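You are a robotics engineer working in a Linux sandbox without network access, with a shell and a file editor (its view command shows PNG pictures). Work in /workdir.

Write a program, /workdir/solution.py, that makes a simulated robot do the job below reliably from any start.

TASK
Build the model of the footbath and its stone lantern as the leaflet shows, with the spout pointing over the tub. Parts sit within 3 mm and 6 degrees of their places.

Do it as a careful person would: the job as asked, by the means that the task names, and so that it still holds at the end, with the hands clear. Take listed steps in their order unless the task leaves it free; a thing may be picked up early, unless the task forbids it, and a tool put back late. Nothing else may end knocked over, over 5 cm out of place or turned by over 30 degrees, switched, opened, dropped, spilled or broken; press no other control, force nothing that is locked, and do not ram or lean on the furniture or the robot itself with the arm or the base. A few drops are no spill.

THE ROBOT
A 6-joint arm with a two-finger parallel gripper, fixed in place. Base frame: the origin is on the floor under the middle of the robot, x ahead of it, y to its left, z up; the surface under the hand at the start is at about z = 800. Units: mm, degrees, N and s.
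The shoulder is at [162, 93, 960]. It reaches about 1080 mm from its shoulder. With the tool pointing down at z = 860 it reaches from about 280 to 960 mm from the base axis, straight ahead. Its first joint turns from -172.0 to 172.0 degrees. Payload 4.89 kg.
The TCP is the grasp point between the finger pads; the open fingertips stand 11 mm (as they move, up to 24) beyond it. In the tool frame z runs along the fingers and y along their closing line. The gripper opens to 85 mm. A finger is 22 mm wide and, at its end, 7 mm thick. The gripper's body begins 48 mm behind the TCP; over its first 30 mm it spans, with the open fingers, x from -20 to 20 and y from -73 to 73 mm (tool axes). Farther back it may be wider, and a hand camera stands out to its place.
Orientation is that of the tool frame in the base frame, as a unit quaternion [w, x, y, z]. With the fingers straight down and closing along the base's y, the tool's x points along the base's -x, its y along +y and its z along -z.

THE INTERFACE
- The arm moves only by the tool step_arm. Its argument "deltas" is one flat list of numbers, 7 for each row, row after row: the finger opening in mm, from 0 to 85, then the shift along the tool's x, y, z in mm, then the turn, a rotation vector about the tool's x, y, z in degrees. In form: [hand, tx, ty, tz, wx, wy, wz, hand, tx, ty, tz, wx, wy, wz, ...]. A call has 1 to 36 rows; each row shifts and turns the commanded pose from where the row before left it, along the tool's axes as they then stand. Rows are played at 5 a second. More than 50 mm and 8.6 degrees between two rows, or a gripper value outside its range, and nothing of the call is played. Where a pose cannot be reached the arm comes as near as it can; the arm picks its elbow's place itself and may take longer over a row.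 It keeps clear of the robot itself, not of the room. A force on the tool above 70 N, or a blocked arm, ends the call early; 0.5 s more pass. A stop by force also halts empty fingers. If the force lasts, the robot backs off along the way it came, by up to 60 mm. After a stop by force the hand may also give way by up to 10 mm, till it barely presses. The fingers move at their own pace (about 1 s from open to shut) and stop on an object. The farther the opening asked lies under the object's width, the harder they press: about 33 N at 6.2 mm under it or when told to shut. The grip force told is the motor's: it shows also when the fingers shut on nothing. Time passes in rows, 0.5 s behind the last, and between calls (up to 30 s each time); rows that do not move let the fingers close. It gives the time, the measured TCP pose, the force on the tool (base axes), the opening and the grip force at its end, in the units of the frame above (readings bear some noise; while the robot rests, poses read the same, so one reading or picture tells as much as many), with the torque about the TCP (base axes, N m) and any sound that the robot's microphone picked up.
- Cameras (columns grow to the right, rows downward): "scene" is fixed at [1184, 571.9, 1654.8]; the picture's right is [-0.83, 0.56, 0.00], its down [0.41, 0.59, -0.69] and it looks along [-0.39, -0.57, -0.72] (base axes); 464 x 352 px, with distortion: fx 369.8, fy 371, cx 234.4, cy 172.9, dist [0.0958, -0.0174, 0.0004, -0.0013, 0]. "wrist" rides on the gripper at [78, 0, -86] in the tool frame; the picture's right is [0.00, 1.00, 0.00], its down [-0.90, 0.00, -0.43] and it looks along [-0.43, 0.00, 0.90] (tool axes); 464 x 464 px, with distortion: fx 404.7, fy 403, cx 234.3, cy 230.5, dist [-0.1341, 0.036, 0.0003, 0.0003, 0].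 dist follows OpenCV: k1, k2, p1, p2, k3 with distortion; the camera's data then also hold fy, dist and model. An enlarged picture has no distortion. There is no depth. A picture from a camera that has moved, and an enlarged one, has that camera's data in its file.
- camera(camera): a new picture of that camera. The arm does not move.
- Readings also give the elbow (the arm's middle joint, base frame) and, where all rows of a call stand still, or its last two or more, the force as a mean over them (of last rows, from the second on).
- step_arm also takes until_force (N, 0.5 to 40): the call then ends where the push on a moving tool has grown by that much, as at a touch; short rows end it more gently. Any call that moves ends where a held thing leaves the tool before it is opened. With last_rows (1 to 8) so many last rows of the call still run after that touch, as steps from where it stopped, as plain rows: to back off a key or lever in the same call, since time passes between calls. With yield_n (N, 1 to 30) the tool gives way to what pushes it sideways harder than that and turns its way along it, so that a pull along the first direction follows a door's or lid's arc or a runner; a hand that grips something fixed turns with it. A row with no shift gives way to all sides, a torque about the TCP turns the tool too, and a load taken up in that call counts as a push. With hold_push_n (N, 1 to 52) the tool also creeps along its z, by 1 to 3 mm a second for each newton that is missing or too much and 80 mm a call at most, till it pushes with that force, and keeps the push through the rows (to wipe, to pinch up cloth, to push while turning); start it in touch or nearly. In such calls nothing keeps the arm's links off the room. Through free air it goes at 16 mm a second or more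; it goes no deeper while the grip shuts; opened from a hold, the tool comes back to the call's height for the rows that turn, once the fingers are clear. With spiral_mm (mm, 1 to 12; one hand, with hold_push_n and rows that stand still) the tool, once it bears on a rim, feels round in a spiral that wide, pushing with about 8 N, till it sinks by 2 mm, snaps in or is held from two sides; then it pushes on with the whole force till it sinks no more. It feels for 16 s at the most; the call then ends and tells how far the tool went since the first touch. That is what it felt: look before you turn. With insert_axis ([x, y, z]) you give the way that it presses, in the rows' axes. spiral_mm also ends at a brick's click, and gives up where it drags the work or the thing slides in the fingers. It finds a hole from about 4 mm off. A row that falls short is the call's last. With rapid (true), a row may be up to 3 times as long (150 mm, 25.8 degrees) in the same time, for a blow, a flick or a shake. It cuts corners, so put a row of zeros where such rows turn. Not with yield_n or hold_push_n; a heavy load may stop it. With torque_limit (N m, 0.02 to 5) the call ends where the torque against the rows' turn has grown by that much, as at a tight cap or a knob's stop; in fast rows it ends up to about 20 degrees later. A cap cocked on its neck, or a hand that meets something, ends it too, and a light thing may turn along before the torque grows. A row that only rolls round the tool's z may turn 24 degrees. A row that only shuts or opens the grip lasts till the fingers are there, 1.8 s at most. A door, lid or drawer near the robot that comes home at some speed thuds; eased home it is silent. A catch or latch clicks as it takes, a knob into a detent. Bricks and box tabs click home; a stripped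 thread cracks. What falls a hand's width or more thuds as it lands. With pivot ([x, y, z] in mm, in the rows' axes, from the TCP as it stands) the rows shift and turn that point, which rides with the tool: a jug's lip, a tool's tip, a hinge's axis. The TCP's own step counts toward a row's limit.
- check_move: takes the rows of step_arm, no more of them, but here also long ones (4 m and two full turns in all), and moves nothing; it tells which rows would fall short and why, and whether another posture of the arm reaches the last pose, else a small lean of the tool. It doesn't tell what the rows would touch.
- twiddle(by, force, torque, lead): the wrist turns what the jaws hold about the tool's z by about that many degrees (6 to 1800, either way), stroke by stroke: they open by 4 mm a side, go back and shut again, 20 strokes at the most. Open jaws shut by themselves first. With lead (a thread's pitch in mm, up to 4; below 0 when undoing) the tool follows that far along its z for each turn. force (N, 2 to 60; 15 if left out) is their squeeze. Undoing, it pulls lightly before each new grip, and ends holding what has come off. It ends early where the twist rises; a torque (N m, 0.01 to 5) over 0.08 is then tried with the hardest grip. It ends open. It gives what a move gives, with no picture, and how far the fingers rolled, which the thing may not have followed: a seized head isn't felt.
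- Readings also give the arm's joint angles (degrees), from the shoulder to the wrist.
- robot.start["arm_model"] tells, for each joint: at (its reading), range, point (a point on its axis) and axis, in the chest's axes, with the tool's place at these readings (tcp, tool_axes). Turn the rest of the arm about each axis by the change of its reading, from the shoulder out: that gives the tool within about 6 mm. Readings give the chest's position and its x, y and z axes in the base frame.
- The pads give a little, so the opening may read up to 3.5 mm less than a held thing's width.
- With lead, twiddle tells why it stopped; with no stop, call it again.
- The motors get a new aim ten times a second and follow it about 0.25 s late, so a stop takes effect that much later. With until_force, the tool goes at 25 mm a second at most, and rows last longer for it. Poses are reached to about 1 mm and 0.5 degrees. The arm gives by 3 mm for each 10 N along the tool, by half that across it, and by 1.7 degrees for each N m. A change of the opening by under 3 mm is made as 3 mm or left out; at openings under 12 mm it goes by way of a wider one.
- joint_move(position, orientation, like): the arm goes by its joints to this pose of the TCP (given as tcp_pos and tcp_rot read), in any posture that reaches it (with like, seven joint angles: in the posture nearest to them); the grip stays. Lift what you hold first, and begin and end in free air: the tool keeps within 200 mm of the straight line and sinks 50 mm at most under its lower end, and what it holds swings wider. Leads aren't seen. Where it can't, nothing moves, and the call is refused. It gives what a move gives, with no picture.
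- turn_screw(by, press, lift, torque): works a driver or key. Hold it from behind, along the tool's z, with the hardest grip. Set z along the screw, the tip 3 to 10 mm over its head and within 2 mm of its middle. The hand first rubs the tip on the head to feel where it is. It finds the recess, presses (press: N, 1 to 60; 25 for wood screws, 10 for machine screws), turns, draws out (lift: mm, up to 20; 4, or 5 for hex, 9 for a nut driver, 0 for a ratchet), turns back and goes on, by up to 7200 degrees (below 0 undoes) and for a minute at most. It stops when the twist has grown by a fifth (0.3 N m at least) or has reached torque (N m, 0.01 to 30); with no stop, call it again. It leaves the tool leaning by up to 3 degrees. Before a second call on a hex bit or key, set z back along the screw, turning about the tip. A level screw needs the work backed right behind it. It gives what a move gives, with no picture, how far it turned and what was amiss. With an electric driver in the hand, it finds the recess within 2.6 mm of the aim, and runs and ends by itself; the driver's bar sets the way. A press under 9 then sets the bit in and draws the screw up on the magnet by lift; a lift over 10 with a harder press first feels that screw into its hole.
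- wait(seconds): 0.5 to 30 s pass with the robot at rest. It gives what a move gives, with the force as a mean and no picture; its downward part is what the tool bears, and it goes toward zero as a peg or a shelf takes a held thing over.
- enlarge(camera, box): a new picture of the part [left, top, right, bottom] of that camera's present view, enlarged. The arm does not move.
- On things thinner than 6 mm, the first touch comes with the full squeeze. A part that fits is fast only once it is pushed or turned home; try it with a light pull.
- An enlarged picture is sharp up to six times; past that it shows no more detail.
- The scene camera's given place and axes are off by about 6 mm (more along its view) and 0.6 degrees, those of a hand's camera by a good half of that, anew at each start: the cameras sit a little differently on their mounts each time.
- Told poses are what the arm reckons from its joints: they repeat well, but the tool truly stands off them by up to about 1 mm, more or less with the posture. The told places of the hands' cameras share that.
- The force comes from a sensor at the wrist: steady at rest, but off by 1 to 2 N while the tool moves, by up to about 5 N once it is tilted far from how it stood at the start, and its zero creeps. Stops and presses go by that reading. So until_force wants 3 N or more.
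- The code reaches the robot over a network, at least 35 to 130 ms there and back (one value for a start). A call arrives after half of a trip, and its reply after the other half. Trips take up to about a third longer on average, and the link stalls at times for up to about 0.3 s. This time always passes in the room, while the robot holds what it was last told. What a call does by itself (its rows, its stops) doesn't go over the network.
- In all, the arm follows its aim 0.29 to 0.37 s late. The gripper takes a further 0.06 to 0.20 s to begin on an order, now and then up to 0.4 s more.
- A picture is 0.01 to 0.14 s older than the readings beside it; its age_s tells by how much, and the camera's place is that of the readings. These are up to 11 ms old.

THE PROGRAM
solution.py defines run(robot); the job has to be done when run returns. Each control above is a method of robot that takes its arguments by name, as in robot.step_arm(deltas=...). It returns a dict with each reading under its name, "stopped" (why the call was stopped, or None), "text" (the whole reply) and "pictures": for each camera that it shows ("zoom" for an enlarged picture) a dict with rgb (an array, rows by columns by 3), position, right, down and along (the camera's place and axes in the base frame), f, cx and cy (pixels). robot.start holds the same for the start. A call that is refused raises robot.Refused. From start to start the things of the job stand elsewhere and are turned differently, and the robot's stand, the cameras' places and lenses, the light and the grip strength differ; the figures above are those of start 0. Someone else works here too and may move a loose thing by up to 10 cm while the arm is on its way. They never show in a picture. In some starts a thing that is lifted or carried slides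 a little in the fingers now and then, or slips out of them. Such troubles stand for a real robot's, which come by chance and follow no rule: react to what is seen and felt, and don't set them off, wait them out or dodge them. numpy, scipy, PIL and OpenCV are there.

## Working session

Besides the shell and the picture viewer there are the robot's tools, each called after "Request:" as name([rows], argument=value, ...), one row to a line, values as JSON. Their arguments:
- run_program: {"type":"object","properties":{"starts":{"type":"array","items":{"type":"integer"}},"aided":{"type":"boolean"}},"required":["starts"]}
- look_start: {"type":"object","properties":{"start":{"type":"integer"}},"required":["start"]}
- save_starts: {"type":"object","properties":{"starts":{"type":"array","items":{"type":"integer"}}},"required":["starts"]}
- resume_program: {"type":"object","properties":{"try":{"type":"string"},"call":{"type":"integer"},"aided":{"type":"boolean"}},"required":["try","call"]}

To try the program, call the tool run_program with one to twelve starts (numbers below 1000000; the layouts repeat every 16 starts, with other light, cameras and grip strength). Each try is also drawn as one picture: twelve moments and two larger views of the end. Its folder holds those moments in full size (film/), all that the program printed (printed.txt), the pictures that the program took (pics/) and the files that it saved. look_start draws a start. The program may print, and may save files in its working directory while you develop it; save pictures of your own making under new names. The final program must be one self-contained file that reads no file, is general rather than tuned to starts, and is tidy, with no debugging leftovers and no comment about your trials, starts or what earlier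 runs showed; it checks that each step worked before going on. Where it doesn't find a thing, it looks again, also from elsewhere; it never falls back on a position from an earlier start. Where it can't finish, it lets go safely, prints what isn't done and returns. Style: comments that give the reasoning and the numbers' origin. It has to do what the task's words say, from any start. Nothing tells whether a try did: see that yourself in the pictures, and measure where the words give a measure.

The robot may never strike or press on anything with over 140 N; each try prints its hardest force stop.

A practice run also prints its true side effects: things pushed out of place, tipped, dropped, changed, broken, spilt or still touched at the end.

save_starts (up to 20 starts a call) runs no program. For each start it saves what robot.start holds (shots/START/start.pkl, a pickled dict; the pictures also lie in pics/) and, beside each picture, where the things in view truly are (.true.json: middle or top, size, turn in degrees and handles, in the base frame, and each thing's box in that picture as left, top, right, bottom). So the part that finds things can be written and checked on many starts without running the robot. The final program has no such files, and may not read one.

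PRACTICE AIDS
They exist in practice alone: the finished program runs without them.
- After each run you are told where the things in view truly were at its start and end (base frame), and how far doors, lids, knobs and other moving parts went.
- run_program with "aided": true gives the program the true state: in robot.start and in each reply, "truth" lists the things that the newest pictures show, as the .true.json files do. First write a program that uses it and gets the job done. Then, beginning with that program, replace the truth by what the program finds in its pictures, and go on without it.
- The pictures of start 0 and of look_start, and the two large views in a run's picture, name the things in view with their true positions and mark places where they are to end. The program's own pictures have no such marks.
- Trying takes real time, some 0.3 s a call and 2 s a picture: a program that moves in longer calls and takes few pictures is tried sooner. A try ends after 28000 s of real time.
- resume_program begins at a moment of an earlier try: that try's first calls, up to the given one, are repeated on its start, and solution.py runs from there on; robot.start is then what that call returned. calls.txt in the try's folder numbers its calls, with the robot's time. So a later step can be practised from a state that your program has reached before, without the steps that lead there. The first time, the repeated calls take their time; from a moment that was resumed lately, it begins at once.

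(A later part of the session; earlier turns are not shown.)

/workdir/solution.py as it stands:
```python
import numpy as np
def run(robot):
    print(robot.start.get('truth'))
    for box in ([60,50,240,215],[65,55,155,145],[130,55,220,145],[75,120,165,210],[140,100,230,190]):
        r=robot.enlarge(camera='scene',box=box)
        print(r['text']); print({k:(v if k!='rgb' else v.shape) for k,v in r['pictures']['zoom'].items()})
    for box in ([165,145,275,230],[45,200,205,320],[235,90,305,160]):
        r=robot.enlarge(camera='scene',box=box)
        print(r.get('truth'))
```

```bash
cd /workdir; ls runs/003_start13/ runs/003_start13/pics; cat runs/003_start13/pics/001_zoom.json; python3 -c "
from PIL import Image
import glob
for f in sorted(glob.glob('runs/003_start13/pics/*.png')): print(f, Image.open(f).size)"; grep -v name runs/003_start13/printed.txt | head -20; cat runs/003_start13/calls.txt
```

```text
runs/003_start13/:
calls.txt
film
film.png
pics
printed.txt
solution.py

runs/003_start13/pics:
000_scene.json
000_scene.png
000_wrist.json
000_wrist.png
001_zoom.json
001_zoom.png
002_zoom.json
002_zoom.png
003_zoom.json
003_zoom.png
004_zoom.json
004_zoom.png
005_zoom.json
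005_zoom.png
006_zoom.json
006_zoom.png
007_zoom.json
007_zoom.png
008_zoom.json
008_zoom.png
{"position": [1352.7, -754.4, 1489.5], "right": [0.7839, 0.6209, 0.0], "down": [0.3427, -0.4327, -0.8338], "along": [-0.5177, 0.6537, -0.552], "f": 905.4, "cx": 411.5, "cy": 263.4, "age_s": 0.069}runs/003_start13/pics/000_scene.png (464, 352)
runs/003_start13/pics/000_wrist.png (464, 464)
runs/003_start13/pics/001_zoom.png (464, 354)
runs/003_start13/pics/002_zoom.png (464, 354)
runs/003_start13/pics/003_zoom.png (464, 354)
runs/003_start13/pics/004_zoom.png (464, 354)
runs/003_start13/pics/005_zoom.png (464, 354)
runs/003_start13/pics/006_zoom.png (464, 354)
runs/003_start13/pics/007_zoom.png (464, 354)
runs/003_start13/pics/008_zoom.png (464, 354)
2.17 times; it has an f, cx and cy of its own
{'position': array([1352.7, -754.4, 1489.5]), 'right': array([0.7839, 0.6209, 0.    ]), 'down': array([ 0.3427, -0.4327, -0.8338]), 'along': array([-0.5177,  0.6537, -0.552 ]), 'f': 905.4, 'cx': 411.5, 'cy': 263.4, 'age_s': 0.069, 'rgb': (354, 464, 3)}
3.99 times; it has an f, cx and cy of its own
{'position': array([1352.7, -754.4, 1489.5]), 'right': array([0.7839, 0.6209, 0.    ]), 'down': array([ 0.3427, -0.4327, -0.8338]), 'along': array([-0.5177,  0.6537, -0.552 ]), 'f': 1665.4, 'cx': 720.5, 'cy': 463.7, 'age_s': 0.102, 'rgb': (354, 464, 3)}
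3.98 times; it has an f, cx and cy of its own
{'position': array([1352.7, -754.4, 1489.5]), 'right': array([0.7839, 0.6209, 0.    ]), 'down': array([ 0.3427, -0.4327, -0.8338]), 'along': array([-0.5177,  0.6537, -0.552 ]), 'f': 1662.3, 'cx': 466.6, 'cy': 464.5, 'age_s': 0.079, 'rgb': (354, 464, 3)}
3.96 times; it has an f, cx and cy of its own
{'position': array([1352.7, -754.4, 1489.5]), 'right': array([0.7839, 0.6209, 0.    ]), 'down': array([ 0.3427, -0.4327, -0.8338]), 'along': array([-0.5177,  0.6537, -0.552 ]), 'f': 1656.4, 'cx': 680.3, 'cy': 208.1, 'age_s': 0.112, 'rgb': (354, 464, 3)}
3.96 times; it has an f, cx and cy of its own
{'position': array([1352.7, -754.4, 1489.5]), 'right': array([0.7839, 0.6209, 0.    ]), 'down': array([ 0.3427, -0.4327, -0.8338]), 'along': array([-0.5177,  0.6537, -0.552 ]), 'f': 1654.9, 'cx': 426.4, 'cy': 286.9, 'age_s': 0.088, 'rgb': (354, 464, 3)}
1 0.1 s enlarge
2 0.2 s enlarge
3 0.3 s enlarge
4 0.4 s enlarge
5 0.5 s enlarge
6 0.6 s enlarge
7 0.7 s enlarge
8 0.8 s enlarge
```

View /workdir/runs/003_start13/film.png

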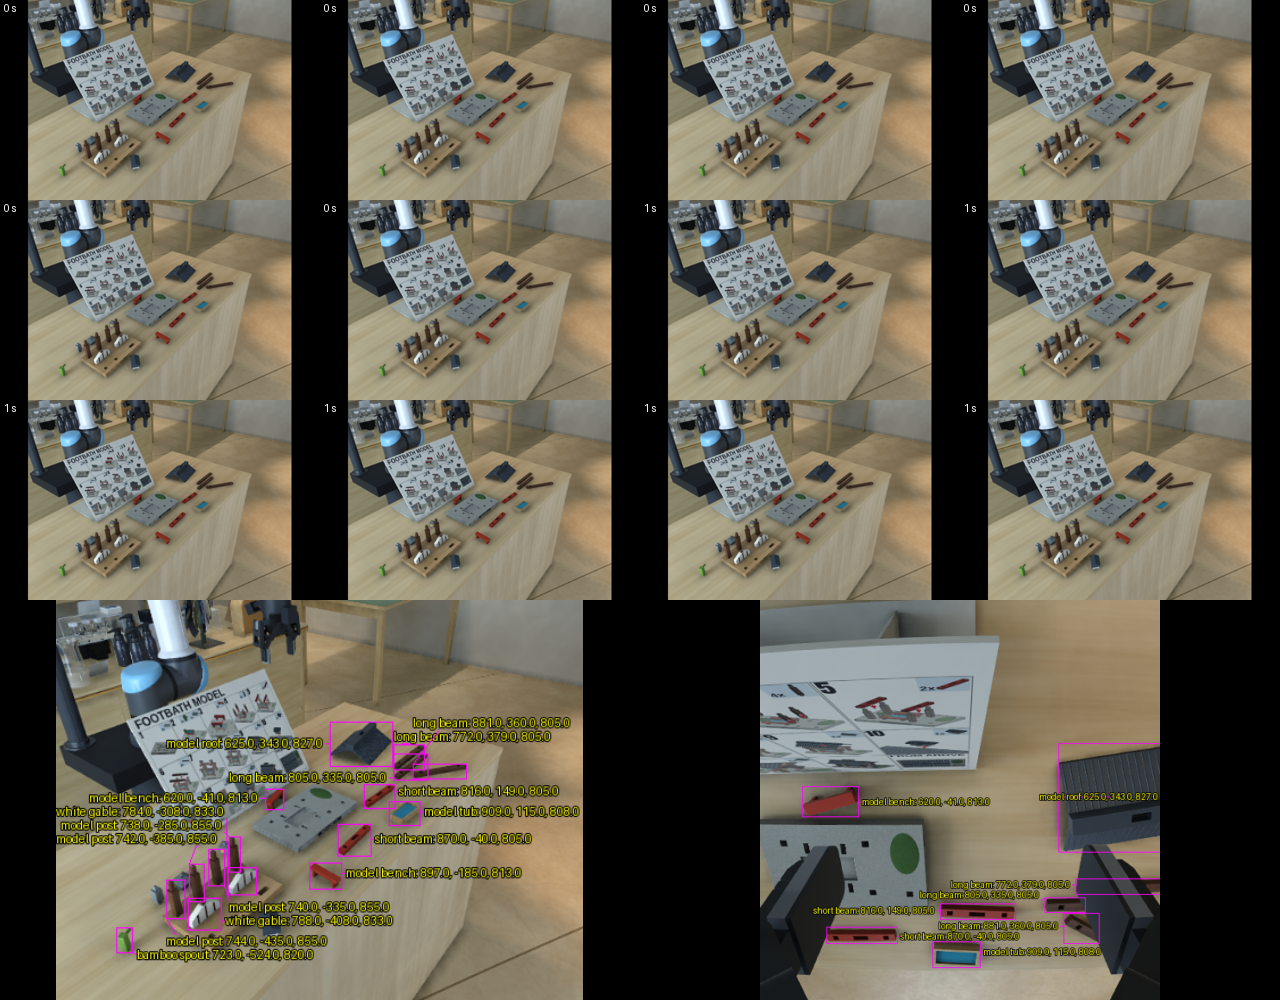

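```bash
cd /workdir; cat > mont.py <<'EOF'
import sys, numpy as np, cv2
from PIL import Image
def mont(files,out,cols=3,scale=1.0):
    ims=[np.array(Image.open(f).convert('RGB')) if isinstance(f,str) else f for f in files]
    if scale!=1: ims=[cv2.resize(i,None,fx=scale,fy=scale,interpolation=cv2.INTER_CUBIC if scale>1 else cv2.INTER_AREA) for i in ims]
    h=max(i.shape[0] for i in ims); w=max(i.shape[1] for i in ims)
    rows=(len(ims)+cols-1)//cols
    M=np.zeros((rows*h,cols*w,3),np.uint8)
    for k,i in enumerate(ims):
        i=np.ascontiguousarray(i)
        if isinstance(files[k],str): cv2.putText(i,files[k].split('/')[-1][:-4],(3,12),0,0.45,(255,0,255),1)
        M[(k//cols)*h:(k//cols)*h+i.shape[0],(k%cols)*w:(k%cols)*w+i.shape[1]]=i
    Image.fromarray(M).save(out)
if __name__=='__main__':
    mont(sys.argv[4:],sys.argv[1],int(sys.argv[2]),float(sys.argv[3]))
EOF
python3 mont.py view/a.png 2 1.8 runs/003_start13/pics/00[2-5]_zoom.png
```

```text
(no output)
```

View /workdir/view/a.png

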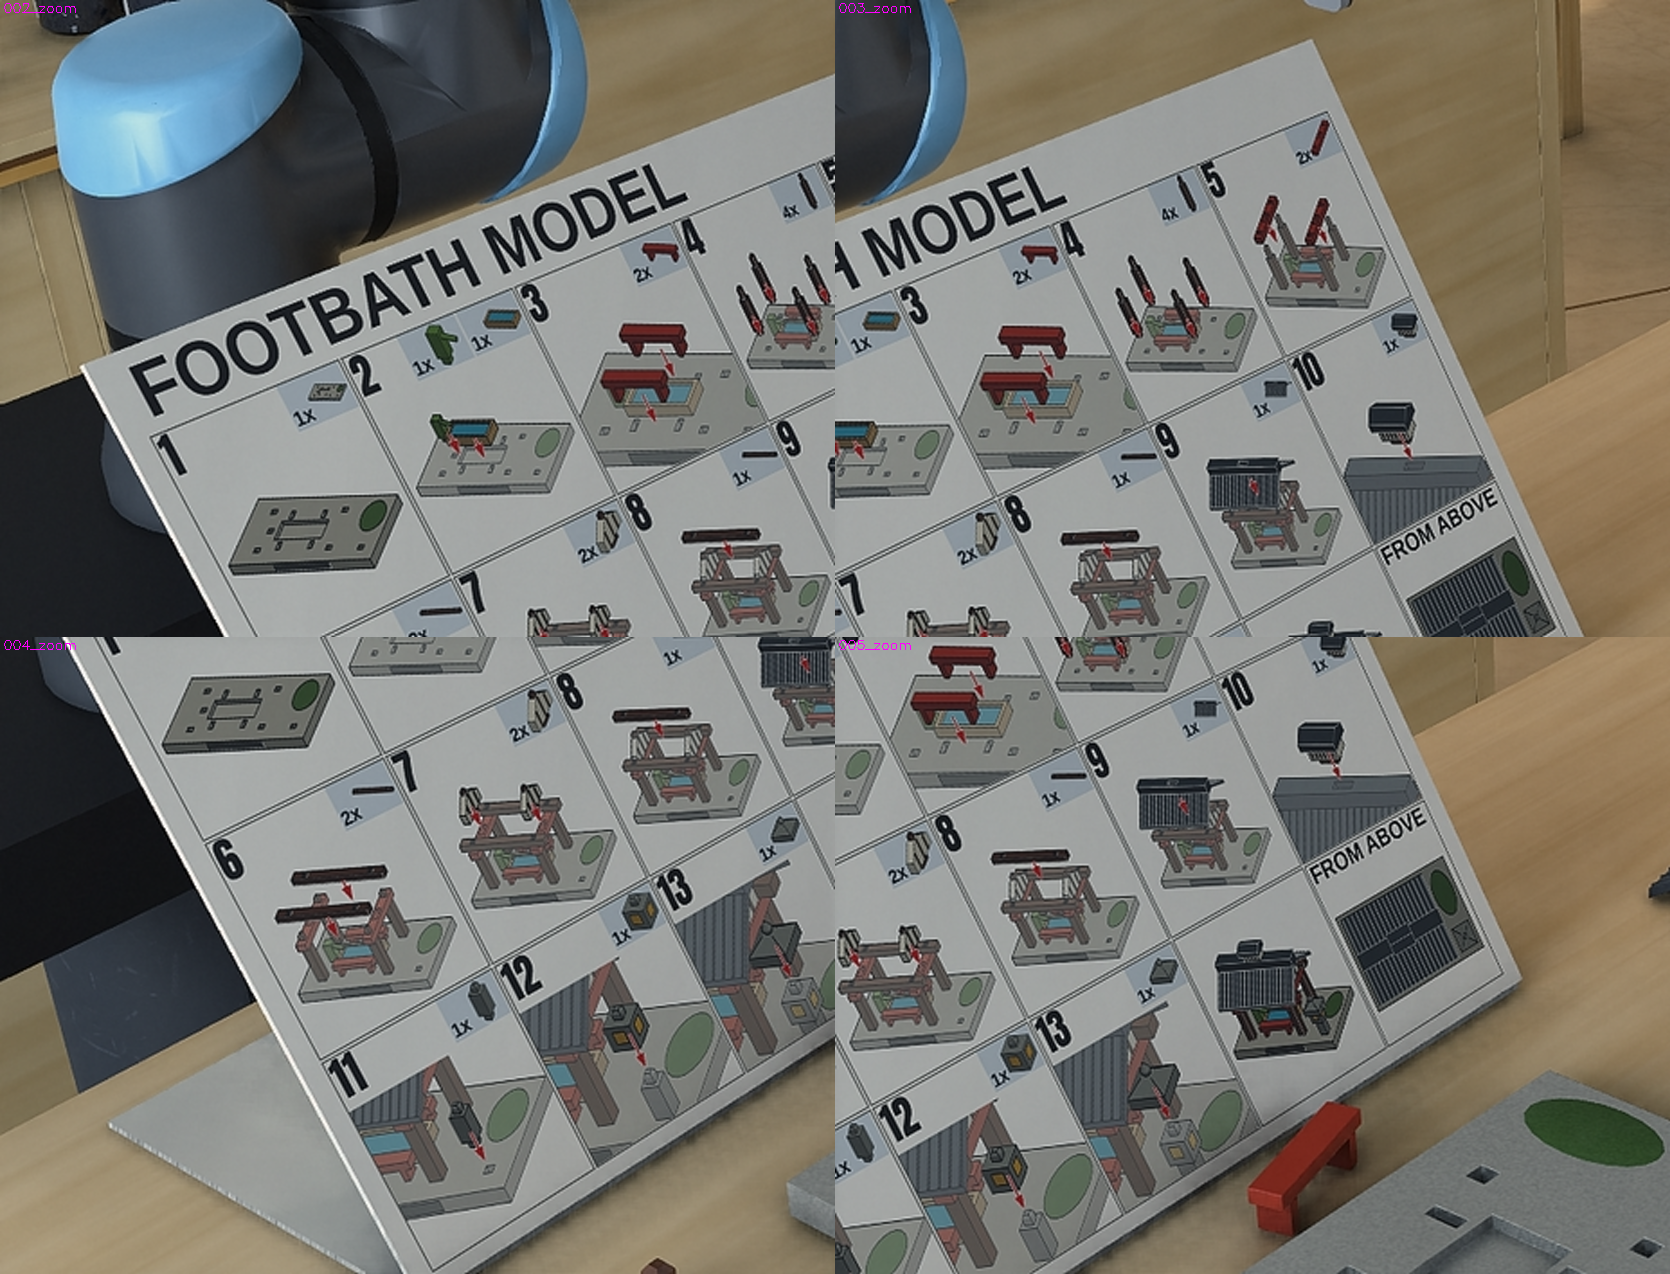

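```bash
cd /workdir; python3 mont.py view/a.png 2 1.8 runs/003_start13/pics/00[6-8]_zoom.png
```

```text
(no output)
```

View /workdir/view/a.png

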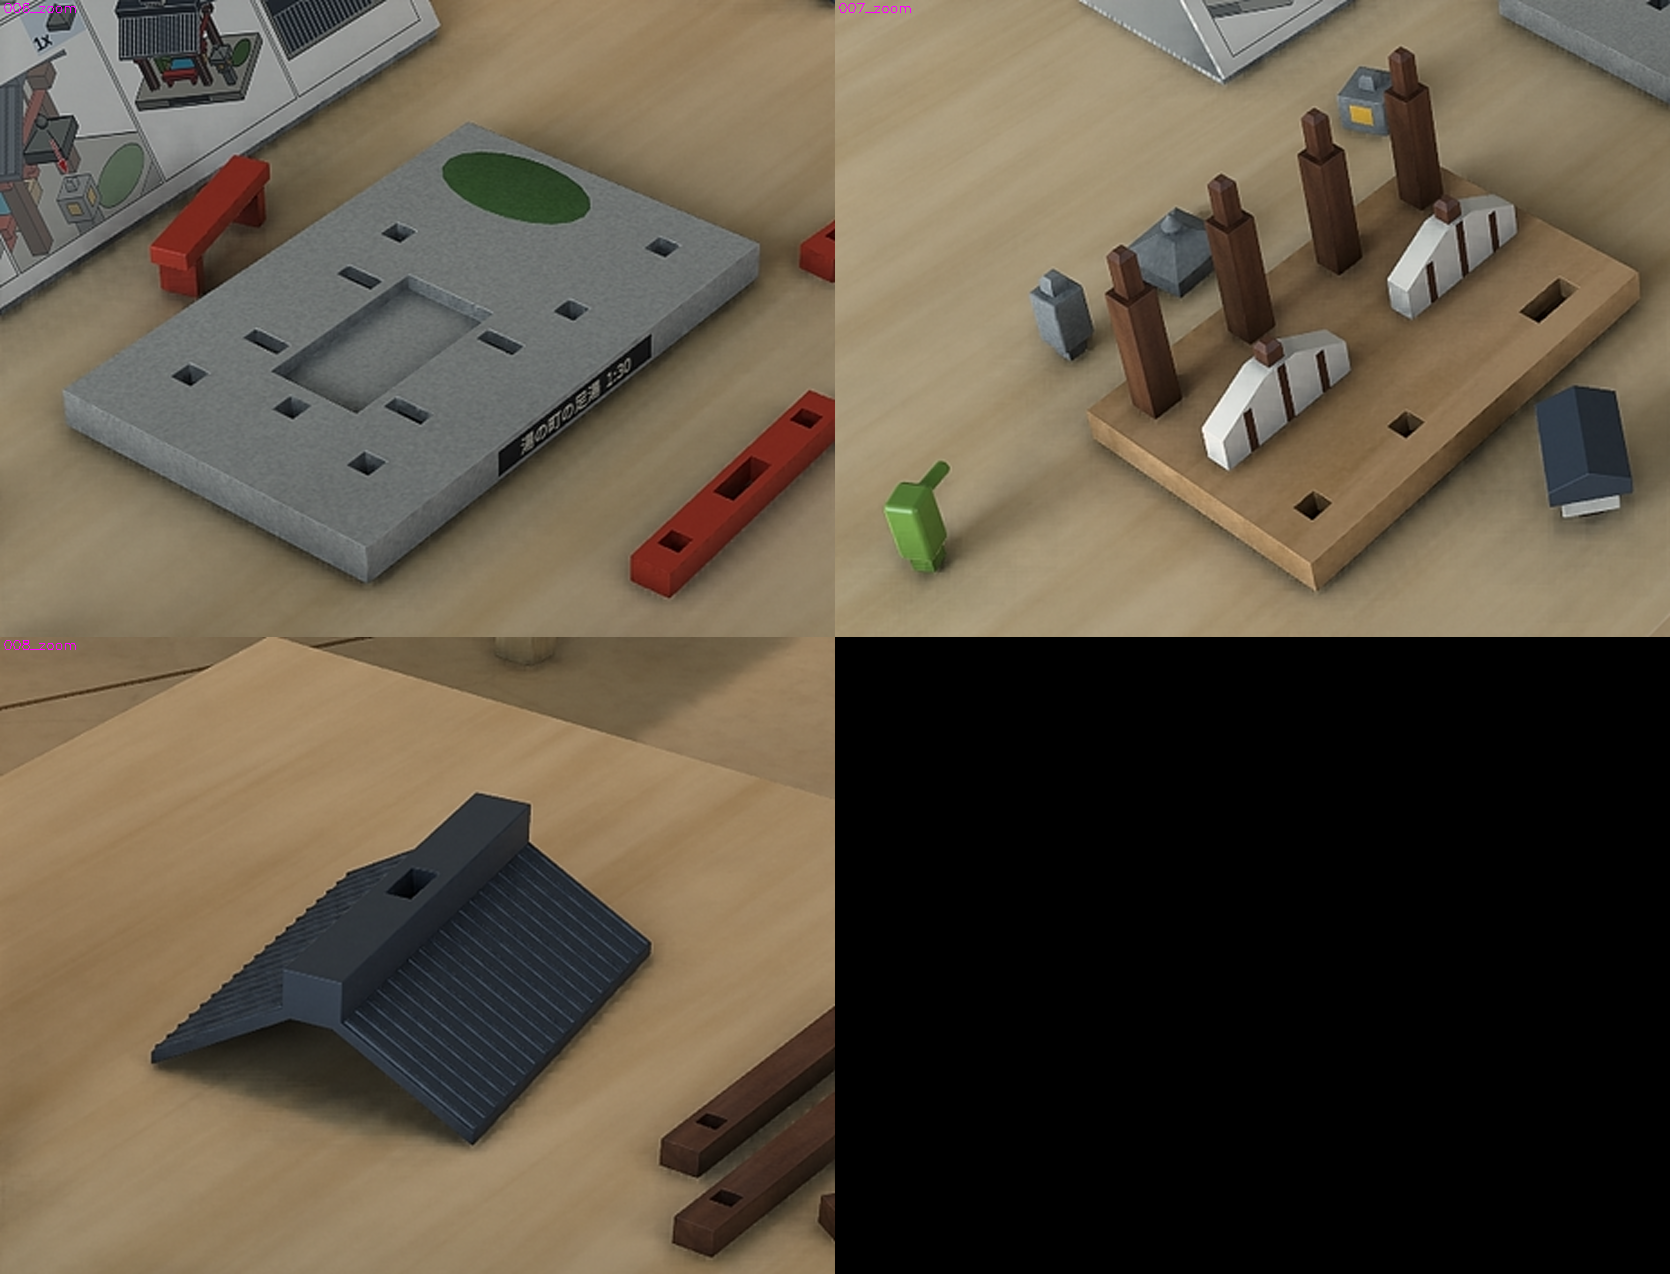

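```bash
cd /workdir; cat > explore_lib.py <<'EOF'
import numpy as np, pickle, time
from scipy.spatial.transform import Rotation as Rot
def qR(q): return Rot.from_quat([q[1],q[2],q[3],q[0]]).as_matrix()
def Rz(a): return Rot.from_euler('z',a,degrees=True).as_matrix()
def Ry(a): return Rot.from_euler('y',a,degrees=True).as_matrix()
def Rx(a): return Rot.from_euler('x',a,degrees=True).as_matrix()
DOWN=np.diag([-1.,1,-1])
class A:
    def __init__(s,robot):
        s.r=robot; s.last=robot.start; s.hand=85; s.pics=[]
    @property
    def p(s): return np.array(s.last['tcp_pos'])
    @property
    def R(s): return qR(s.last['tcp_rot'])
    def rows(s,p0,R0,p,R,step=40,ang=8):
        rv=Rot.from_matrix(R0.T@R).as_rotvec()
        n=max(1,int(np.ceil(max(np.linalg.norm(p-p0)/step,np.degrees(np.linalg.norm(rv))/ang))))
        out=[]
        for i in range(n):
            Ri=R0@Rot.from_rotvec(rv*i/n).as_matrix()
            out.append([s.hand,*(Ri.T@(p-p0)/n),*np.degrees(rv/n)])
        return out
    def go(s,p,R,step=40,**kw):
        p=np.array(p,float)
        rows=s.rows(s.p,s.R,p,R,step)
        for i in range(0,len(rows),36):
            t=time.time()
            s.last=s.r.step_arm(deltas=[float(x) for r in rows[i:i+36] for x in r],**kw)
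            if s.last['stopped']: print('STOPPED',s.last['stopped']); break
        print('go',np.round(p,1),'err',np.round(s.p-p,2),np.round(np.degrees(Rot.from_matrix(R.T@s.R).as_rotvec()),2),'F',s.last['ft_force'],'t',s.last['time_s'],'rows',len(rows),'wall %.2f'%(time.time()-t))
    def keep(s,r,key,tag):
        pic=dict(r['pictures'][key]); pic['tag']=tag; pic['tcp_pos']=s.last['tcp_pos']; pic['tcp_rot']=s.last['tcp_rot']; pic['text']=s.last['text']
        s.pics.append(pic); return pic
    def shot(s,tag,cam='wrist'): return s.keep(s.r.camera(camera=cam),cam,tag)
    def zoom(s,tag,box,cam='wrist'): return s.keep(s.r.enlarge(camera=cam,box=[int(b) for b in box]),'zoom',tag)
    def save(s,name='pics.pkl'): pickle.dump(s.pics,open(name,'wb'))
EOF
cat explore_lib.py > solution.py; cat >> solution.py <<'EOF'
def run(robot):
    import os; print(os.getcwd(), os.cpu_count())
    a=A(robot)
    a.go([a.p[0],a.p[1],1150],DOWN)
    print({k:v for k,v in a.last.items() if k!='pictures'}, a.last['pictures'].keys())
    for y in (-450,-250,-50,150,350):
        a.go([620,y,1150],DOWN@Ry(20))
        t=time.time(); a.shot('s'); print('pic',time.time()-t)
    r=robot.camera(camera='wrist'); print({k:v for k,v in r.items() if k!='pictures'})
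    a.go([650,-50,1150],DOWN@Ry(20))
    t=time.time(); a.zoom('z',[116,116,348,348]); print('zoom',time.time()-t)
    a.go([700,-50,1150],Rz(90)@DOWN@Ry(20))
    a.shot('s')
    a.go([700,-50,1150],Rz(150)@DOWN)
    a.shot('s'); a.shot('scene','scene')
    print(a.last['text'])
    print(robot.check_move(deltas=[85,0,0,0,0,0,-90,85,0,0,0,0,0,-90,85,-500,0,0,0,0,0]))
    print(robot.wait(seconds=0.5))
    a.save()
EOF
```

```text
(no output)
```

Request:
run_program(starts=[2])

```text
start 2: the program ran to its end; ended at 22 s after 21 calls; force stops 0; side effects: none; picture: runs/004_start2/film.png
truly, at the start (base frame, mm): model tub middle [821.0, -160.0, 808.0], turned 77.0 degrees; model bench middle [675.0, -213.0, 813.0], turned 28.0 degrees; model bench middle [772.0, -80.0, 813.0], turned -7.0 degrees; model post middle [670.0, -460.0, 855.0], turned 90.0 degrees; model post middle [670.0, -410.0, 855.0], turned 90.0 degrees; model post middle [670.0, -360.0, 855.0], turned 90.0 degrees; model post middle [670.0, -310.0, 855.0], turned 90.0 degrees; bamboo spout middle [726.0, -533.0, 820.0], turned 155.0 degrees; short beam middle [763.0, 425.0, 805.0], turned 141.0 degrees; white gable middle [715.0, -435.0, 833.0], turned 90.0 degrees; short beam middle [750.0, 192.0, 805.0], turned 91.0 degrees; white gable middle [715.0, -335.0, 833.0], turned 90.0 degrees; long beam middle [826.0, 221.0, 805.0], turned 95.0 degrees; long beam middle [818.0, 45.0, 805.0], turned 74.0 degrees; long beam middle [639.0, 415.0, 805.0], turned -82.0 degrees; model roof middle [635.0, 204.0, 827.0], turned 88.0 degrees
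truly, at the end (base frame, mm): model tub middle [821.0, -160.0, 808.0], turned 77.0 degrees; model bench middle [675.0, -213.0, 813.0], turned 28.0 degrees; model bench middle [772.0, -80.0, 813.0], turned -7.0 degrees; model post middle [670.0, -460.0, 855.0], turned 90.0 degrees; model post middle [670.0, -410.0, 855.0], turned 90.0 degrees; model post middle [670.0, -360.0, 855.0], turned 90.0 degrees; model post middle [670.0, -310.0, 855.0], turned 90.0 degrees; bamboo spout middle [726.0, -533.0, 820.0], turned 155.0 degrees; short beam middle [763.0, 425.0, 805.0], turned 141.0 degrees; white gable middle [715.0, -435.0, 833.0], turned 90.0 degrees; short beam middle [750.0, 192.0, 805.0], turned 91.0 degrees; white gable middle [715.0, -335.0, 833.0], turned 90.0 degrees; long beam middle [826.0, 221.0, 805.0], turned 95.0 degrees; long beam middle [818.0, 45.0, 805.0], turned 74.0 degrees; long beam middle [639.0, 415.0, 805.0], turned -82.0 degrees; model roof middle [635.0, 204.0, 827.0], turned 88.0 degrees
1.9, -1.2] t 5.0 rows 5 wall 0.96
pic 0.4411740303039551
go [ 620.  -50. 1150.] err [ 0.5  0.5 -0.8] [-0.04  0.04  0.23] F [-0.5, -2.1, -1.1] t 6.8 rows 6 wall 0.85
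pic 0.600548267364502
go [ 620.  150. 1150.] err [0.9 1.4 0.3] [-0.19  0.04  0.43] F [0.0, -1.7, -0.9] t 9.3 rows 5 wall 0.98
pic 0.4416074752807617
go [ 620.  350. 1150.] err [-0.5 -1.3  0.1] [ 0.02  0.04 -0.11] F [-0.5, -2.5, -1.2] t 11.8 rows 5 wall 1.05
pic 0.5316972732543945
{'stopped': None, 'text': 'taken', 'taken': ''}
go [ 650.  -50. 1150.] err [0.9 1.1 0.2] [ 0.02  0.04 -0.11] F [-0.8, -1.8, -0.5] t 15.4 rows 10 wall 1.46
zoom 0.4032292366027832
go [ 700.  -50. 1150.] err [ 0.4 -0.4  0.8] [ 0.44  0.11 -0.17] F [2.1, -0.4, -1.2] t 18.6 rows 12 wall 1.31
go [ 700.  -50. 1150.] err [ 0.  -0.1 -0.1] [-0.03 -0.11  0.02] F [0.8, -0.6, -0.3] t 21.0 rows 8 wall 0.99
time_s: 21.0
tcp_pos: [700.0, -50.1, 1149.9]
tcp_rot: [0.0, 0.966, -0.259, -0.001]
ft_force: [0.8, -0.6, -0.3]
moment: [0.08, 0.12, 0.01]
opening: 85.1
grip_force: 0.0
joint angles: [-16.5, 18.9, 0.0, 66.8, 85.5, 90.0, -166.5]
elbow: [193.9, -32.0, 1362.1]
joints allow a turn about the tool's z of: [340.0, 0.0]
chest position: [-0.1, 0.1, 959.9]
chest axes: [[1.0, 0.0, 0.0], [0.0, 1.0, 0.0], [0.0, 0.0, 1.0]]
{'stopped': None, 'text': 'would fall short: row 1, 2, 3 (row 1: joint 6 at its end (1 is at the shoulder); short by 1.0 mm and 81.0 degrees; no clear posture reaches the last pose from here)', 'would fall short': 'row 1, 2, 3 (row 1: joint 6 at its end (1 is at the shoulder); short by 1.0 mm and 81.0 degrees; no clear posture reaches the last pose from here)', 'pictures': {}}
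{'stopped': None, 'text': 'time_s: 22.1\ntcp_pos: [699.9, -50.0, 1149.5]\ntcp_rot: [0.0, 0.966, -0.26, -0.002]\nft_force: [1.3, -0.3, -0.2]\nmean force: [1.0, -0.45, -0.14]\nmoment: [0.04, 0.18, 0.01]\nopening: 85.1\ngrip_force: 0.1\njoint angles: [-16.5, 18.9, 0.0, 66.7, 85.4, 90.0, -166.5]\nelbow: [193.9, -33.1, 1361.9]\nchest position: [-0.1, 0.1, 959.9]\nchest axes: [[1.0, 0.0, 0.0], [0.0, 1.0, 0.0], [0.0, 0.0, 1.0]]', 'time_s': 22.1, 'tcp_pos': [699.9, -50.0, 1149.5], 'tcp_rot': [0.0, 0.966, -0.26, -0.002], 'ft_force': [1.3, -0.3, -0.2], 'mean force': [1.0, -0.45, -0.14], 'moment': [0.04, 0.18, 0.01], 'opening': 85.1, 'grip_force': 0.1, 'joint angles': [-16.5, 18.9, 0.0, 66.7, 85.4, 90.0, -166.5], 'elbow': [193.9, -33.1, 1361.9], 'chest position': [-0.1, 0.1, 959.9], 'chest axes': [[1.0, 0.0, 0.0], [0.0, 1.0, 0.0], [0.0, 0.0, 1.0]], 'pictures': {}}
```

Request:
save_starts(starts=[16,18,21,31,32,34,47,50])

```text
shots/16: start.pkl, pics/000_scene.true.json, pics/000_wrist.true.json
shots/18: start.pkl, pics/000_scene.true.json, pics/000_wrist.true.json
shots/21: start.pkl, pics/000_scene.true.json, pics/000_wrist.true.json
shots/31: start.pkl, pics/000_scene.true.json, pics/000_wrist.true.json
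shots/32: start.pkl, pics/000_scene.true.json, pics/000_wrist.true.json
shots/34: start.pkl, pics/000_scene.true.json, pics/000_wrist.true.json
shots/47: start.pkl, pics/000_scene.true.json, pics/000_wrist.true.json
shots/50: start.pkl, pics/000_scene.true.json, pics/000_wrist.true.json
```

```bash
cd /workdir; head -c 2500 runs/004_start2/printed.txt; ls runs/004_start2 runs/004_start2/pics/*.png; cat runs/004_start2/calls.txt; python3 -c "
import json,pickle
for s in (0,16,32,2,18,34,50,5,21,15,31,47):
    T=json.load(open(f'shots/{s}/pics/000_scene.true.json'))['things']
    d=pickle.load(open(f'shots/{s}/start.pkl','rb'))
    print(s,d['tcp_pos'],d['pictures']['scene']['position'],d['pictures']['scene']['f'],[(t['name'].split()[-1][:4],int(t['centre'][0]),int(t['centre'][1]),int(t['yaw'])) for t in T][::5])
"
```

```text
/workdir/runs/004_start2 2
go [ 427.3 -471.9 1150. ] err [ 0.1  0.2 -0.1] [-0.11  0.11  0.11] F [0.7, 0.0, -0.7] t 0.8 rows 1 wall 0.39
{'stopped': None, 'text': "time_s: 0.8\ntcp_pos: [427.4, -471.7, 1149.9]\ntcp_rot: [-0.001, 0.001, 1.0, 0.001]\nft_force: [0.7, 0.0, -0.7]\nmoment: [0.0, 0.09, -0.01]\nopening: 85.1\ngrip_force: 0.1\njoint angles: [-65.0, 12.4, 0.0, 75.1, 87.4, 90.0, -64.9]\nelbow: [105.0, -80.0, 1375.0]\njoints allow a turn about the tool's z of: [240.0, -110.0]\nchest position: [-0.1, 0.1, 959.9]\nchest axes: [[1.0, 0.0, 0.0], [0.0, 1.0, 0.0], [0.0, 0.0, 1.0]]", 'time_s': 0.8, 'tcp_pos': [427.4, -471.7, 1149.9], 'tcp_rot': [-0.001, 0.001, 1.0, 0.001], 'ft_force': [0.7, 0.0, -0.7], 'moment': [0.0, 0.09, -0.01], 'opening': 85.1, 'grip_force': 0.1, 'joint angles': [-65.0, 12.4, 0.0, 75.1, 87.4, 90.0, -64.9], 'elbow': [105.0, -80.0, 1375.0], "joints allow a turn about the tool's z of": [240.0, -110.0], 'chest position': [-0.1, 0.1, 959.9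], 'chest axes': [[1.0, 0.0, 0.0], [0.0, 1.0, 0.0], [0.0, 0.0, 1.0]]} dict_keys([])
go [ 620. -450. 1150.] err [0.9 1.5 1.1] [ 0.27 -0.19 -0.19] F [-0.8, -0.9, -0.7] t 2.5 rows 5 wall 0.66
pic 0.47846031188964844
go [ 620. -250. 1150.] err [-0.5 -2.3 -0.6] [ 0.04  0.04 -0.23] F [-0.1, -1.9, -1.2] t 5.0 rows 5 wall 0.96
pic 0.4411740303039551
go [ 620.  -50. 1150.] err [ 0.5  0.5 -0.8] [-0.04  0.04  0.23] F [-0.5, -2.1, -1.1] t 6.8 rows 6 wall 0.85
pic 0.600548267364502
go [ 620.  150. 1150.] err [0.9 1.4 0.3] [-0.19  0.04  0.43] F [0.0, -1.7, -0.9] t 9.3 rows 5 wall 0.98
pic 0.4416074752807617
go [ 620.  350. 1150.] err [-0.5 -1.3  0.1] [ 0.02  0.04 -0.11] F [-0.5, -2.5, -1.2] t 11.8 rows 5 wall 1.05
pic 0.5316972732543945
{'stopped': None, 'text': 'taken', 'taken': ''}
go [ 650.  -50. 1150.] err [0.9 1.1 0.2] [ 0.02  0.04 -0.11] F [-0.8, -1.8, -0.5] t 15.4 rows 10 wall 1.46
zoom 0.4032292366027832
go [ 700.  -50. 1150.] err [ 0.4 -0.4  0.8] [ 0.44  0.11 -0.17] F [2.1, -0.4, -1.2] t 18.6 rows 12 wall 1.31
go [ 700.  -50. 1150.] err [ 0.  -0.1 -0.1] [-0.03 -0.11  0.02] F [0.8, -0.6, -0.3] t 21.0 rows 8 wall 0.99
time_s: 21.0
tcp_pos: [700.0, -50.1, 1149.9]
tcp_rot: [0.0, 0.966, -0.259, -0.001]
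ft_force: [0.8, -0.6, -0.3]
moment: [0.08, 0.12, 0.01]
opening: 85.1
grip_force: 0.0
joint angles: [-16.5, 18.9, 0.0, 66.8, 85.5, 90.0, -166.5]
elbow: [193.9, -32.0, 1362.1]
joints allow a turn about the tool's z of: [340.0, 0.0]
chest position: [-0.1, 0.1, 959.9]
chest axes: [[1.0, 0.0, 0.0], [0.0, 1.0, 0.0], [0.0, 0.0,runs/004_start2/pics/000_scene.png
runs/004_start2/pics/000_wrist.png
runs/004_start2/pics/003_wrist.png
runs/004_start2/pics/005_wrist.png
runs/004_start2/pics/008_wrist.png
runs/004_start2/pics/010_wrist.png
runs/004_start2/pics/013_wrist.png
runs/004_start2/pics/014_wrist.png
runs/004_start2/pics/016_zoom.png
runs/004_start2/pics/019_wrist.png
runs/004_start2/pics/021_wrist.png
runs/004_start2/pics/022_scene.png

runs/004_start2:
calls.txt
film
film.png
pics
pics.pkl
printed.txt
solution.py
1 0.8 s step_arm
2 2.5 s step_arm
3 2.5 s camera
4 5.0 s step_arm
5 5.0 s camera
6 6.8 s step_arm
7 6.9 s camera
8 9.3 s step_arm
9 9.4 s camera
10 11.8 s step_arm
11 11.9 s camera
12 11.9 s camera
13 15.4 s step_arm
14 15.5 s enlarge
15 18.6 s step_arm
16 18.6 s camera
17 21.0 s step_arm
18 21.0 s camera
19 21.1 s camera
20 21.1 s check_move
21 22.1 s wait
0 [519.4, -303.5, 1054.2] [1184.   571.9 1654.8] 369.8 [('tub', 869, -268, 50), ('post', 764, -396, 88), ('beam', 874, 38, -167), ('roof', 597, 268, -99)]
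16 [558.0, -43.6, 1073.5] [1115.6 -632.5 1800.1] 371.2 [('tub', 869, -268, 50), ('post', 764, -396, 88), ('beam', 874, 38, -167), ('roof', 597, 268, -99)]
32 [548.0, -120.3, 1140.0] [1450.5  552.2 2007.3] 468.9 [('tub', 869, -268, 50), ('post', 764, -396, 88), ('beam', 875, 38, -167), ('roof', 597, 268, -99)]
2 [427.3, -471.9, 1125.1] [1198.7 -603.1 1685.9] 309.8 [('tub', 821, -160, 77), ('post', 670, -360, 90), ('beam', 750, 192, 91), ('roof', 635, 204, 88)]
18 [474.3, 24.7, 1124.0] [1123.9 -661.9 1689.7] 342.9 [('tub', 821, -160, 77), ('post', 671, -360, 90), ('beam', 750, 192, 91), ('roof', 635, 204, 88)]
34 [503.7, -226.4, 1067.6] [1079.  -726.7 1652.3] 334.1 [('tub', 821, -160, 77), ('post', 670, -360, 90), ('beam', 750, 192, 91), ('roof', 635, 204, 88)]
50 [395.1, -189.2, 1121.2] [1133.6 -781.4 2033.4] 431.4 [('tub', 821, -160, 77), ('post', 670, -360, 90), ('beam', 750, 192, 91), ('roof', 635, 204, 88)]
5 [571.2, -238.8, 1099.1] [-272.  -589.4 1795.8] 396.0 [('tub', 758, -20, -136), ('post', 700, -261, -135), ('beam', 386, -689, 160), ('roof', 284, -884, -24)]
21 [112.6, -565.8, 1132.3] [ 818.5  587.6 1958.9] 468.5 [('tub', 758, -20, -136), ('post', 700, -261, -135), ('beam', 386, -689, 160), ('roof', 284, -884, -24)]
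15 [491.9, -323.0, 1134.7] [-767.4 -919.7 1640.3] 468.9 [('tub', 768, -486, -121), ('post', 657, -436, -134), ('beam', 302, -795, -132), ('roof', 291, -998, -2)]
31 [235.2, -402.5, 1104.2] [-468.3 -734.3 1515.8] 392.3 [('tub', 768, -486, -121), ('post', 657, -436, -134), ('beam', 302, -795, -132), ('roof', 292, -998, -2)]
47 [47.3, -534.0, 1065.2] [ 866.9  553.6 1668.6] 468.9 [('tub', 768, -486, -121), ('post', 657, -436, -134), ('beam', 302, -795, -132), ('roof', 291, -998, -2)]
```

```bash
cd /workdir; python3 mont.py view/a.png 4 1 runs/004_start2/pics/{003,005,008,010,013}_wrist.png runs/004_start2/pics/016_zoom.png runs/004_start2/pics/021_wrist.png runs/004_start2/pics/022_scene.png
```

```text
(no output)
```

View /workdir/view/a.png

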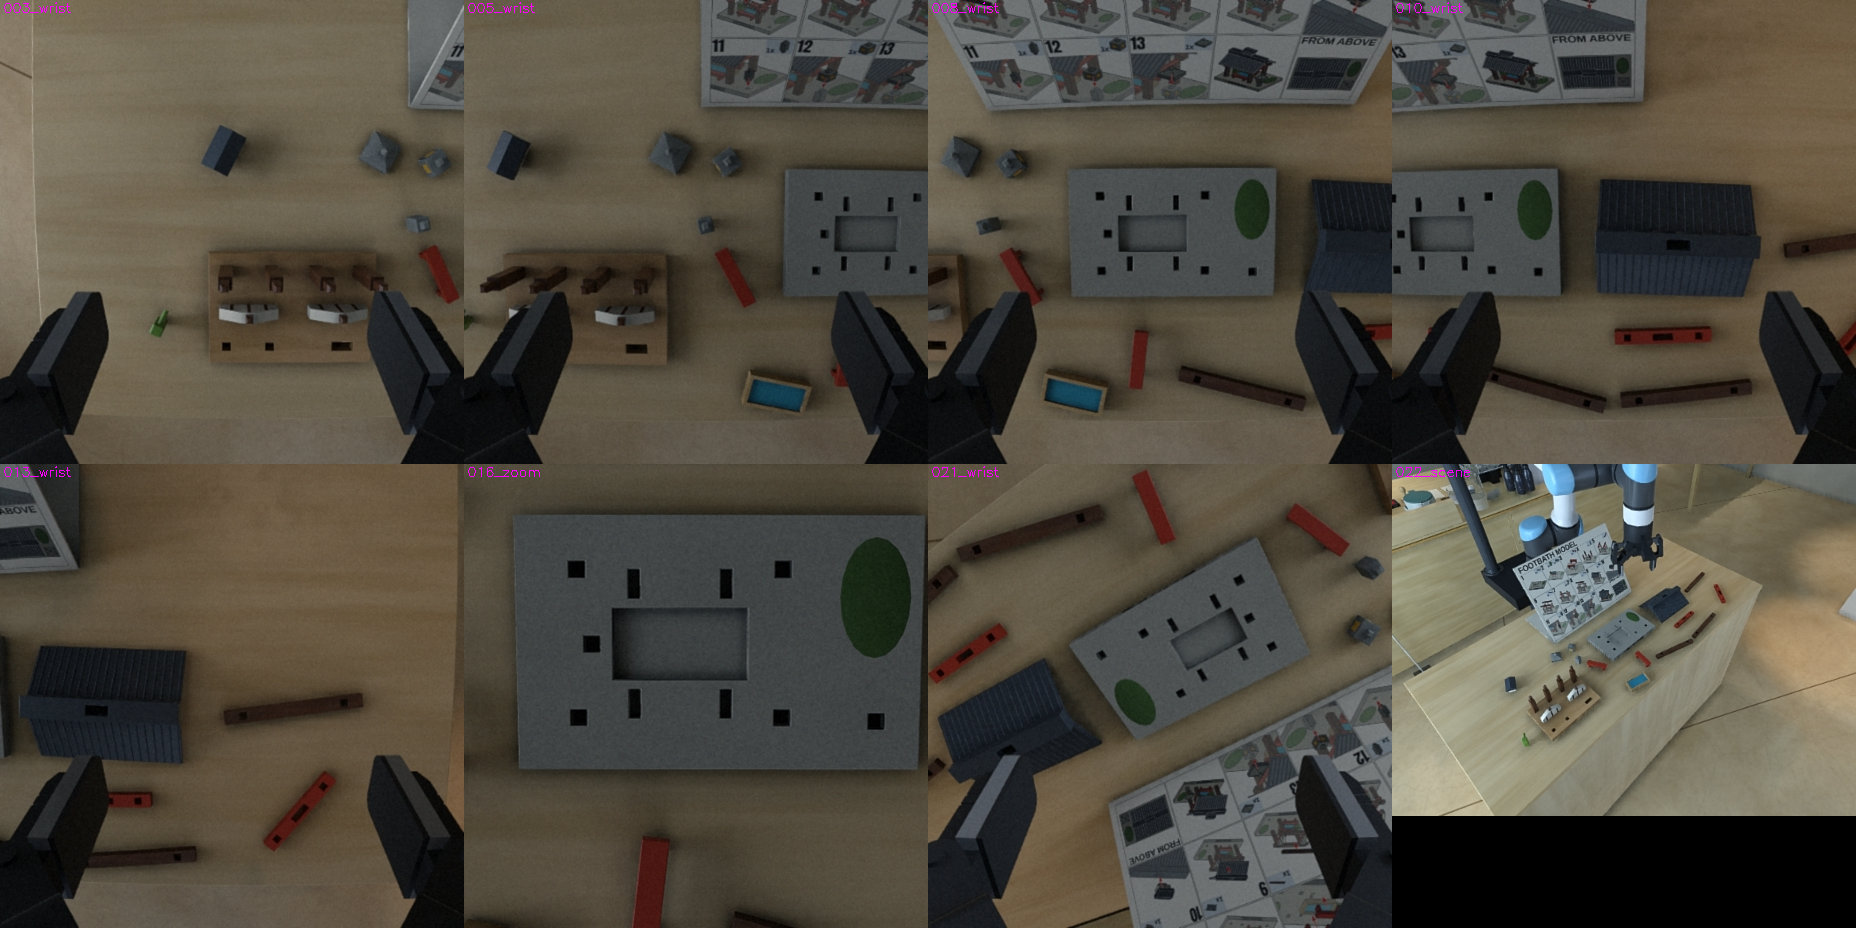

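```bash
cd /workdir; cat >> explore_lib.py <<'EOF'
def unit(v): v=np.asarray(v,float); return v/np.linalg.norm(v)
def ik(p,R):
    z=R[:,2]; W=np.asarray(p,float)-242.1*z-[60,0,960]
    rho=np.hypot(W[0],W[1])
    if rho<150: return None
    q1=np.arctan2(W[1],W[0])-np.arcsin(134/rho)
    er=np.array([np.cos(q1),np.sin(q1),0]); el=np.array([-er[1],er[0],0])
    d=unit(np.cross(z,el)); w1=W-100*d-127*el
    r,h=w1@er,w1[2]; c=(r*r+h*h-425**2-392**2)/(2*425*392)
    if abs(c)>1: return None
    q4=np.arccos(c); q2=np.arctan2(r,h)-np.arctan2(392*np.sin(q4),425+392*c)
    phi=np.arctan2(-d[2],d@er); q5=q2+q4-phi; q6=np.arccos(z@el)
    q7=np.arctan2(np.cross(-d,R[:,0])@z,-d@R[:,0])
    el_pt=425*(np.sin(q2)*er+[0,0,np.cos(q2)])+[60,0,960]
    return np.degrees([q1,q2,0,q4,q5,q6,q7]), el_pt, w1+[60,0,960], W+[60,0,960], el
CAMP=np.array([77.,0,-85.6]); CAMR=np.array([[0,1,0],[-.9028,0,-.43],[-.43,0,.9028]]).T
def view_pose(target,az,el,dist,up=12):
    """camera looks at target along azimuth az, el below the horizon; the target lies `up` degrees above the picture's middle"""
    R=Rz(az)@DOWN@Ry(-(90-el-up-25.5+2*up))
    dirn=Rz(az)@np.array([np.cos(np.radians(el)),0,-np.sin(np.radians(el))])
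    return np.array(target)-dist*dirn-R@CAMP,R
def proj(pic,P):
    d=np.atleast_2d(P)-pic['position']; z=d@pic['along']; x=d@pic['right']/z; y=d@pic['down']/z
    k=pic.get('dist',[0]*5); r2=x*x+y*y; g=1+k[0]*r2+k[1]*r2*r2
    return np.stack([pic['cx']+pic['f']*x*g,pic['cy']+pic.get('fy',pic['f'])*y*g],1)
def backp(pic,uv,z):
    import cv2
    K=np.array([[pic['f'],0,pic['cx']],[0,pic.get('fy',pic['f']),pic['cy']],[0,0,1]])
    n=cv2.undistortPoints(np.array(uv,float).reshape(-1,1,2),K,np.array(pic.get('dist',[0]*5),float)).reshape(-1,2)
    d=n[:,:1]*pic['right']+n[:,1:]*pic['down']+pic['along']
    if z is None: return d
    return pic['position']+d*((z-pic['position'][2])/d[:,2:])
class B(A):
    def __init__(s,robot):
        super().__init__(robot); s.cp=s.p; s.cR=s.R
    def go(s,p,R,step=40,settle=2,**kw):
        p=np.array(p,float)
        rows=s.rows(s.cp,s.cR,p,R,step)+[[s.hand,0,0,0,0,0,0]]*settle
        for i in range(0,len(rows),36):
            t=time.time()
            s.last=s.r.step_arm(deltas=[float(x) for r in rows[i:i+36] for x in r],**kw)
            if s.last['stopped']: print('STOPPED',s.last['stopped'],s.last['text']); break
        s.cp,s.cR=(s.p,s.R) if s.last['stopped'] else (p,R)
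        k=ik(s.p,s.R)
        print('go',np.round(p,1),'err',np.round(s.p-p,2),np.round(np.degrees(Rot.from_matrix(R.T@s.R).as_rotvec()),2),'F',s.last['ft_force'],'t',s.last['time_s'],'rows',len(rows),'op',s.last['opening'],s.last['grip_force'],'dq',None if k is None else np.abs(k[0]-s.last['joint angles']).max().round(1))
    def zoom_at(s,tag,P,rad,cam='wrist'):
        pic=dict(s.r.start['pictures'][cam])
        if cam=='wrist':
            M=s.R@CAMR; pic.update(position=s.p+s.R@CAMP,right=M[:,0],down=M[:,1],along=M[:,2])
        u,v=proj(pic,np.array(P,float))[0]; h=max(rad*pic['f']/np.linalg.norm(np.array(P)-pic['position']),39 if cam=='wrist' else 30)
        H,W=pic['rgb'].shape[:2]
        return s.zoom(tag,[max(0,u-h),max(0,v-h),min(W,u+h),min(H,v+h)],cam)
EOF
cat > t1.py <<'EOF'
from explore_lib import *
P=pickle.load(open('runs/004_start2/pics.pkl','rb'))
print('vent',backp(P[0],[(224,150)],825),'cap',backp(P[1],[(670-464,152)],815),'fire',backp(P[1],[(727-464,162)],815),'pillar',backp(P[1],[(706-464,225)],825))
print('base',backp(P[2],[(1070-928,169),(1276-928,168),(1274-928,294),(1072-928,296)],814))
print('leaf',backp(P[2],[(991-928,110),(1355-928,105)],800))
print('rack',backp(P[0],[(209,252),(377,250),(211,361)],820))
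d=pickle.load(open('shots/2/start.pkl','rb')); sc=d['pictures']['scene']
for uv,y in (((1049-928,102),-262),((1143-928,59),180)):
    r=backp(sc,[uv],None)[0]; print(sc['position']+r*(y-sc['position'][1])/r[1])
print(ik(d['tcp_pos'],qR(d['tcp_rot']))[0],d['joint angles'])
p,R=view_pose([700,0,800],30,40,300); M=R@CAMR
print(p,R[:,2],proj(dict(position=p+R@CAMP,right=M[:,0],down=M[:,1],along=M[:,2],f=404,cx=232,cy=232),np.array([700,0,800.])))
import json
for s in range(16):
    T=json.load(open(f'shots/{s}/pics/000_scene.true.json'))['things']
    print(s,[(t['name'],int(np.hypot(t['centre'][0]-60,t['centre'][1])),int((t['yaw']-np.degrees(np.arctan2(t['centre'][1],t['centre'][0]-60))+90)%180-90)) for t in T if np.hypot(t['centre'][0]-60,t['centre'][1])>880])
EOF
python3 t1.py
```

```text
vent [[ 536.14997242 -461.11751535  825.        ]] cap [[ 534.69095196 -283.30309935  815.        ]] fire [[ 545.25517853 -221.63123722  815.        ]] pillar [[ 613.21633052 -244.17780782  825.        ]]
base [[ 552.96371831 -151.08366553  814.        ]
 [ 552.44847673   74.43099464  814.        ]
 [ 693.91276604   75.49080885  814.        ]
 [ 695.28837153 -152.46216915  814.        ]]
leaf [[ 483.01587413 -245.53689652  800.        ]
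 [ 478.05219499  170.91832234  800.        ]]
rack [[ 646.39998528 -477.13683056  820.        ]
 [ 643.20799439 -291.38077108  820.        ]
 [ 772.67238789 -475.21578788  820.        ]]
[ 351.23393473 -262.         1084.91204828]
[ 313.52301762  180.         1049.2899817 ]
[-65.03074798  12.44098013   0.          78.66341714  90.95208803
  90.05535604 -64.91608289] [-65.0, 12.4, 0.0, 78.8, 91.0, 90.0, -65.0]
[598.67543988 -58.49976206 969.82749022] [ 0.51513164  0.29741139 -0.80385686] [[232.         146.36094849]]
0 [('bamboo spout', 994, -20), ('white gable', 882, -59), ('long beam', 890, 84)]
1 [('long beam', 890, 71)]
2 []
3 [('white gable', 883, -48)]
4 [('bamboo spout', 969, 62), ('long beam', 931, 49)]
5 [('model roof', 911, 51)]
6 [('model post', 890, -61), ('white gable', 918, -64), ('long beam', 893, 84)]
7 [('model bench', 976, 44), ('white gable', 882, -60)]
8 []
9 [('model bench', 950, -49), ('white gable', 885, -52)]
10 [('white gable', 892, -52)]
11 [('white gable', 893, -58), ('long beam', 925, 48)]
12 [('bamboo spout', 920, 12)]
13 [('long beam', 896, 31)]
14 []
15 [('model roof', 1024, 74)]
```

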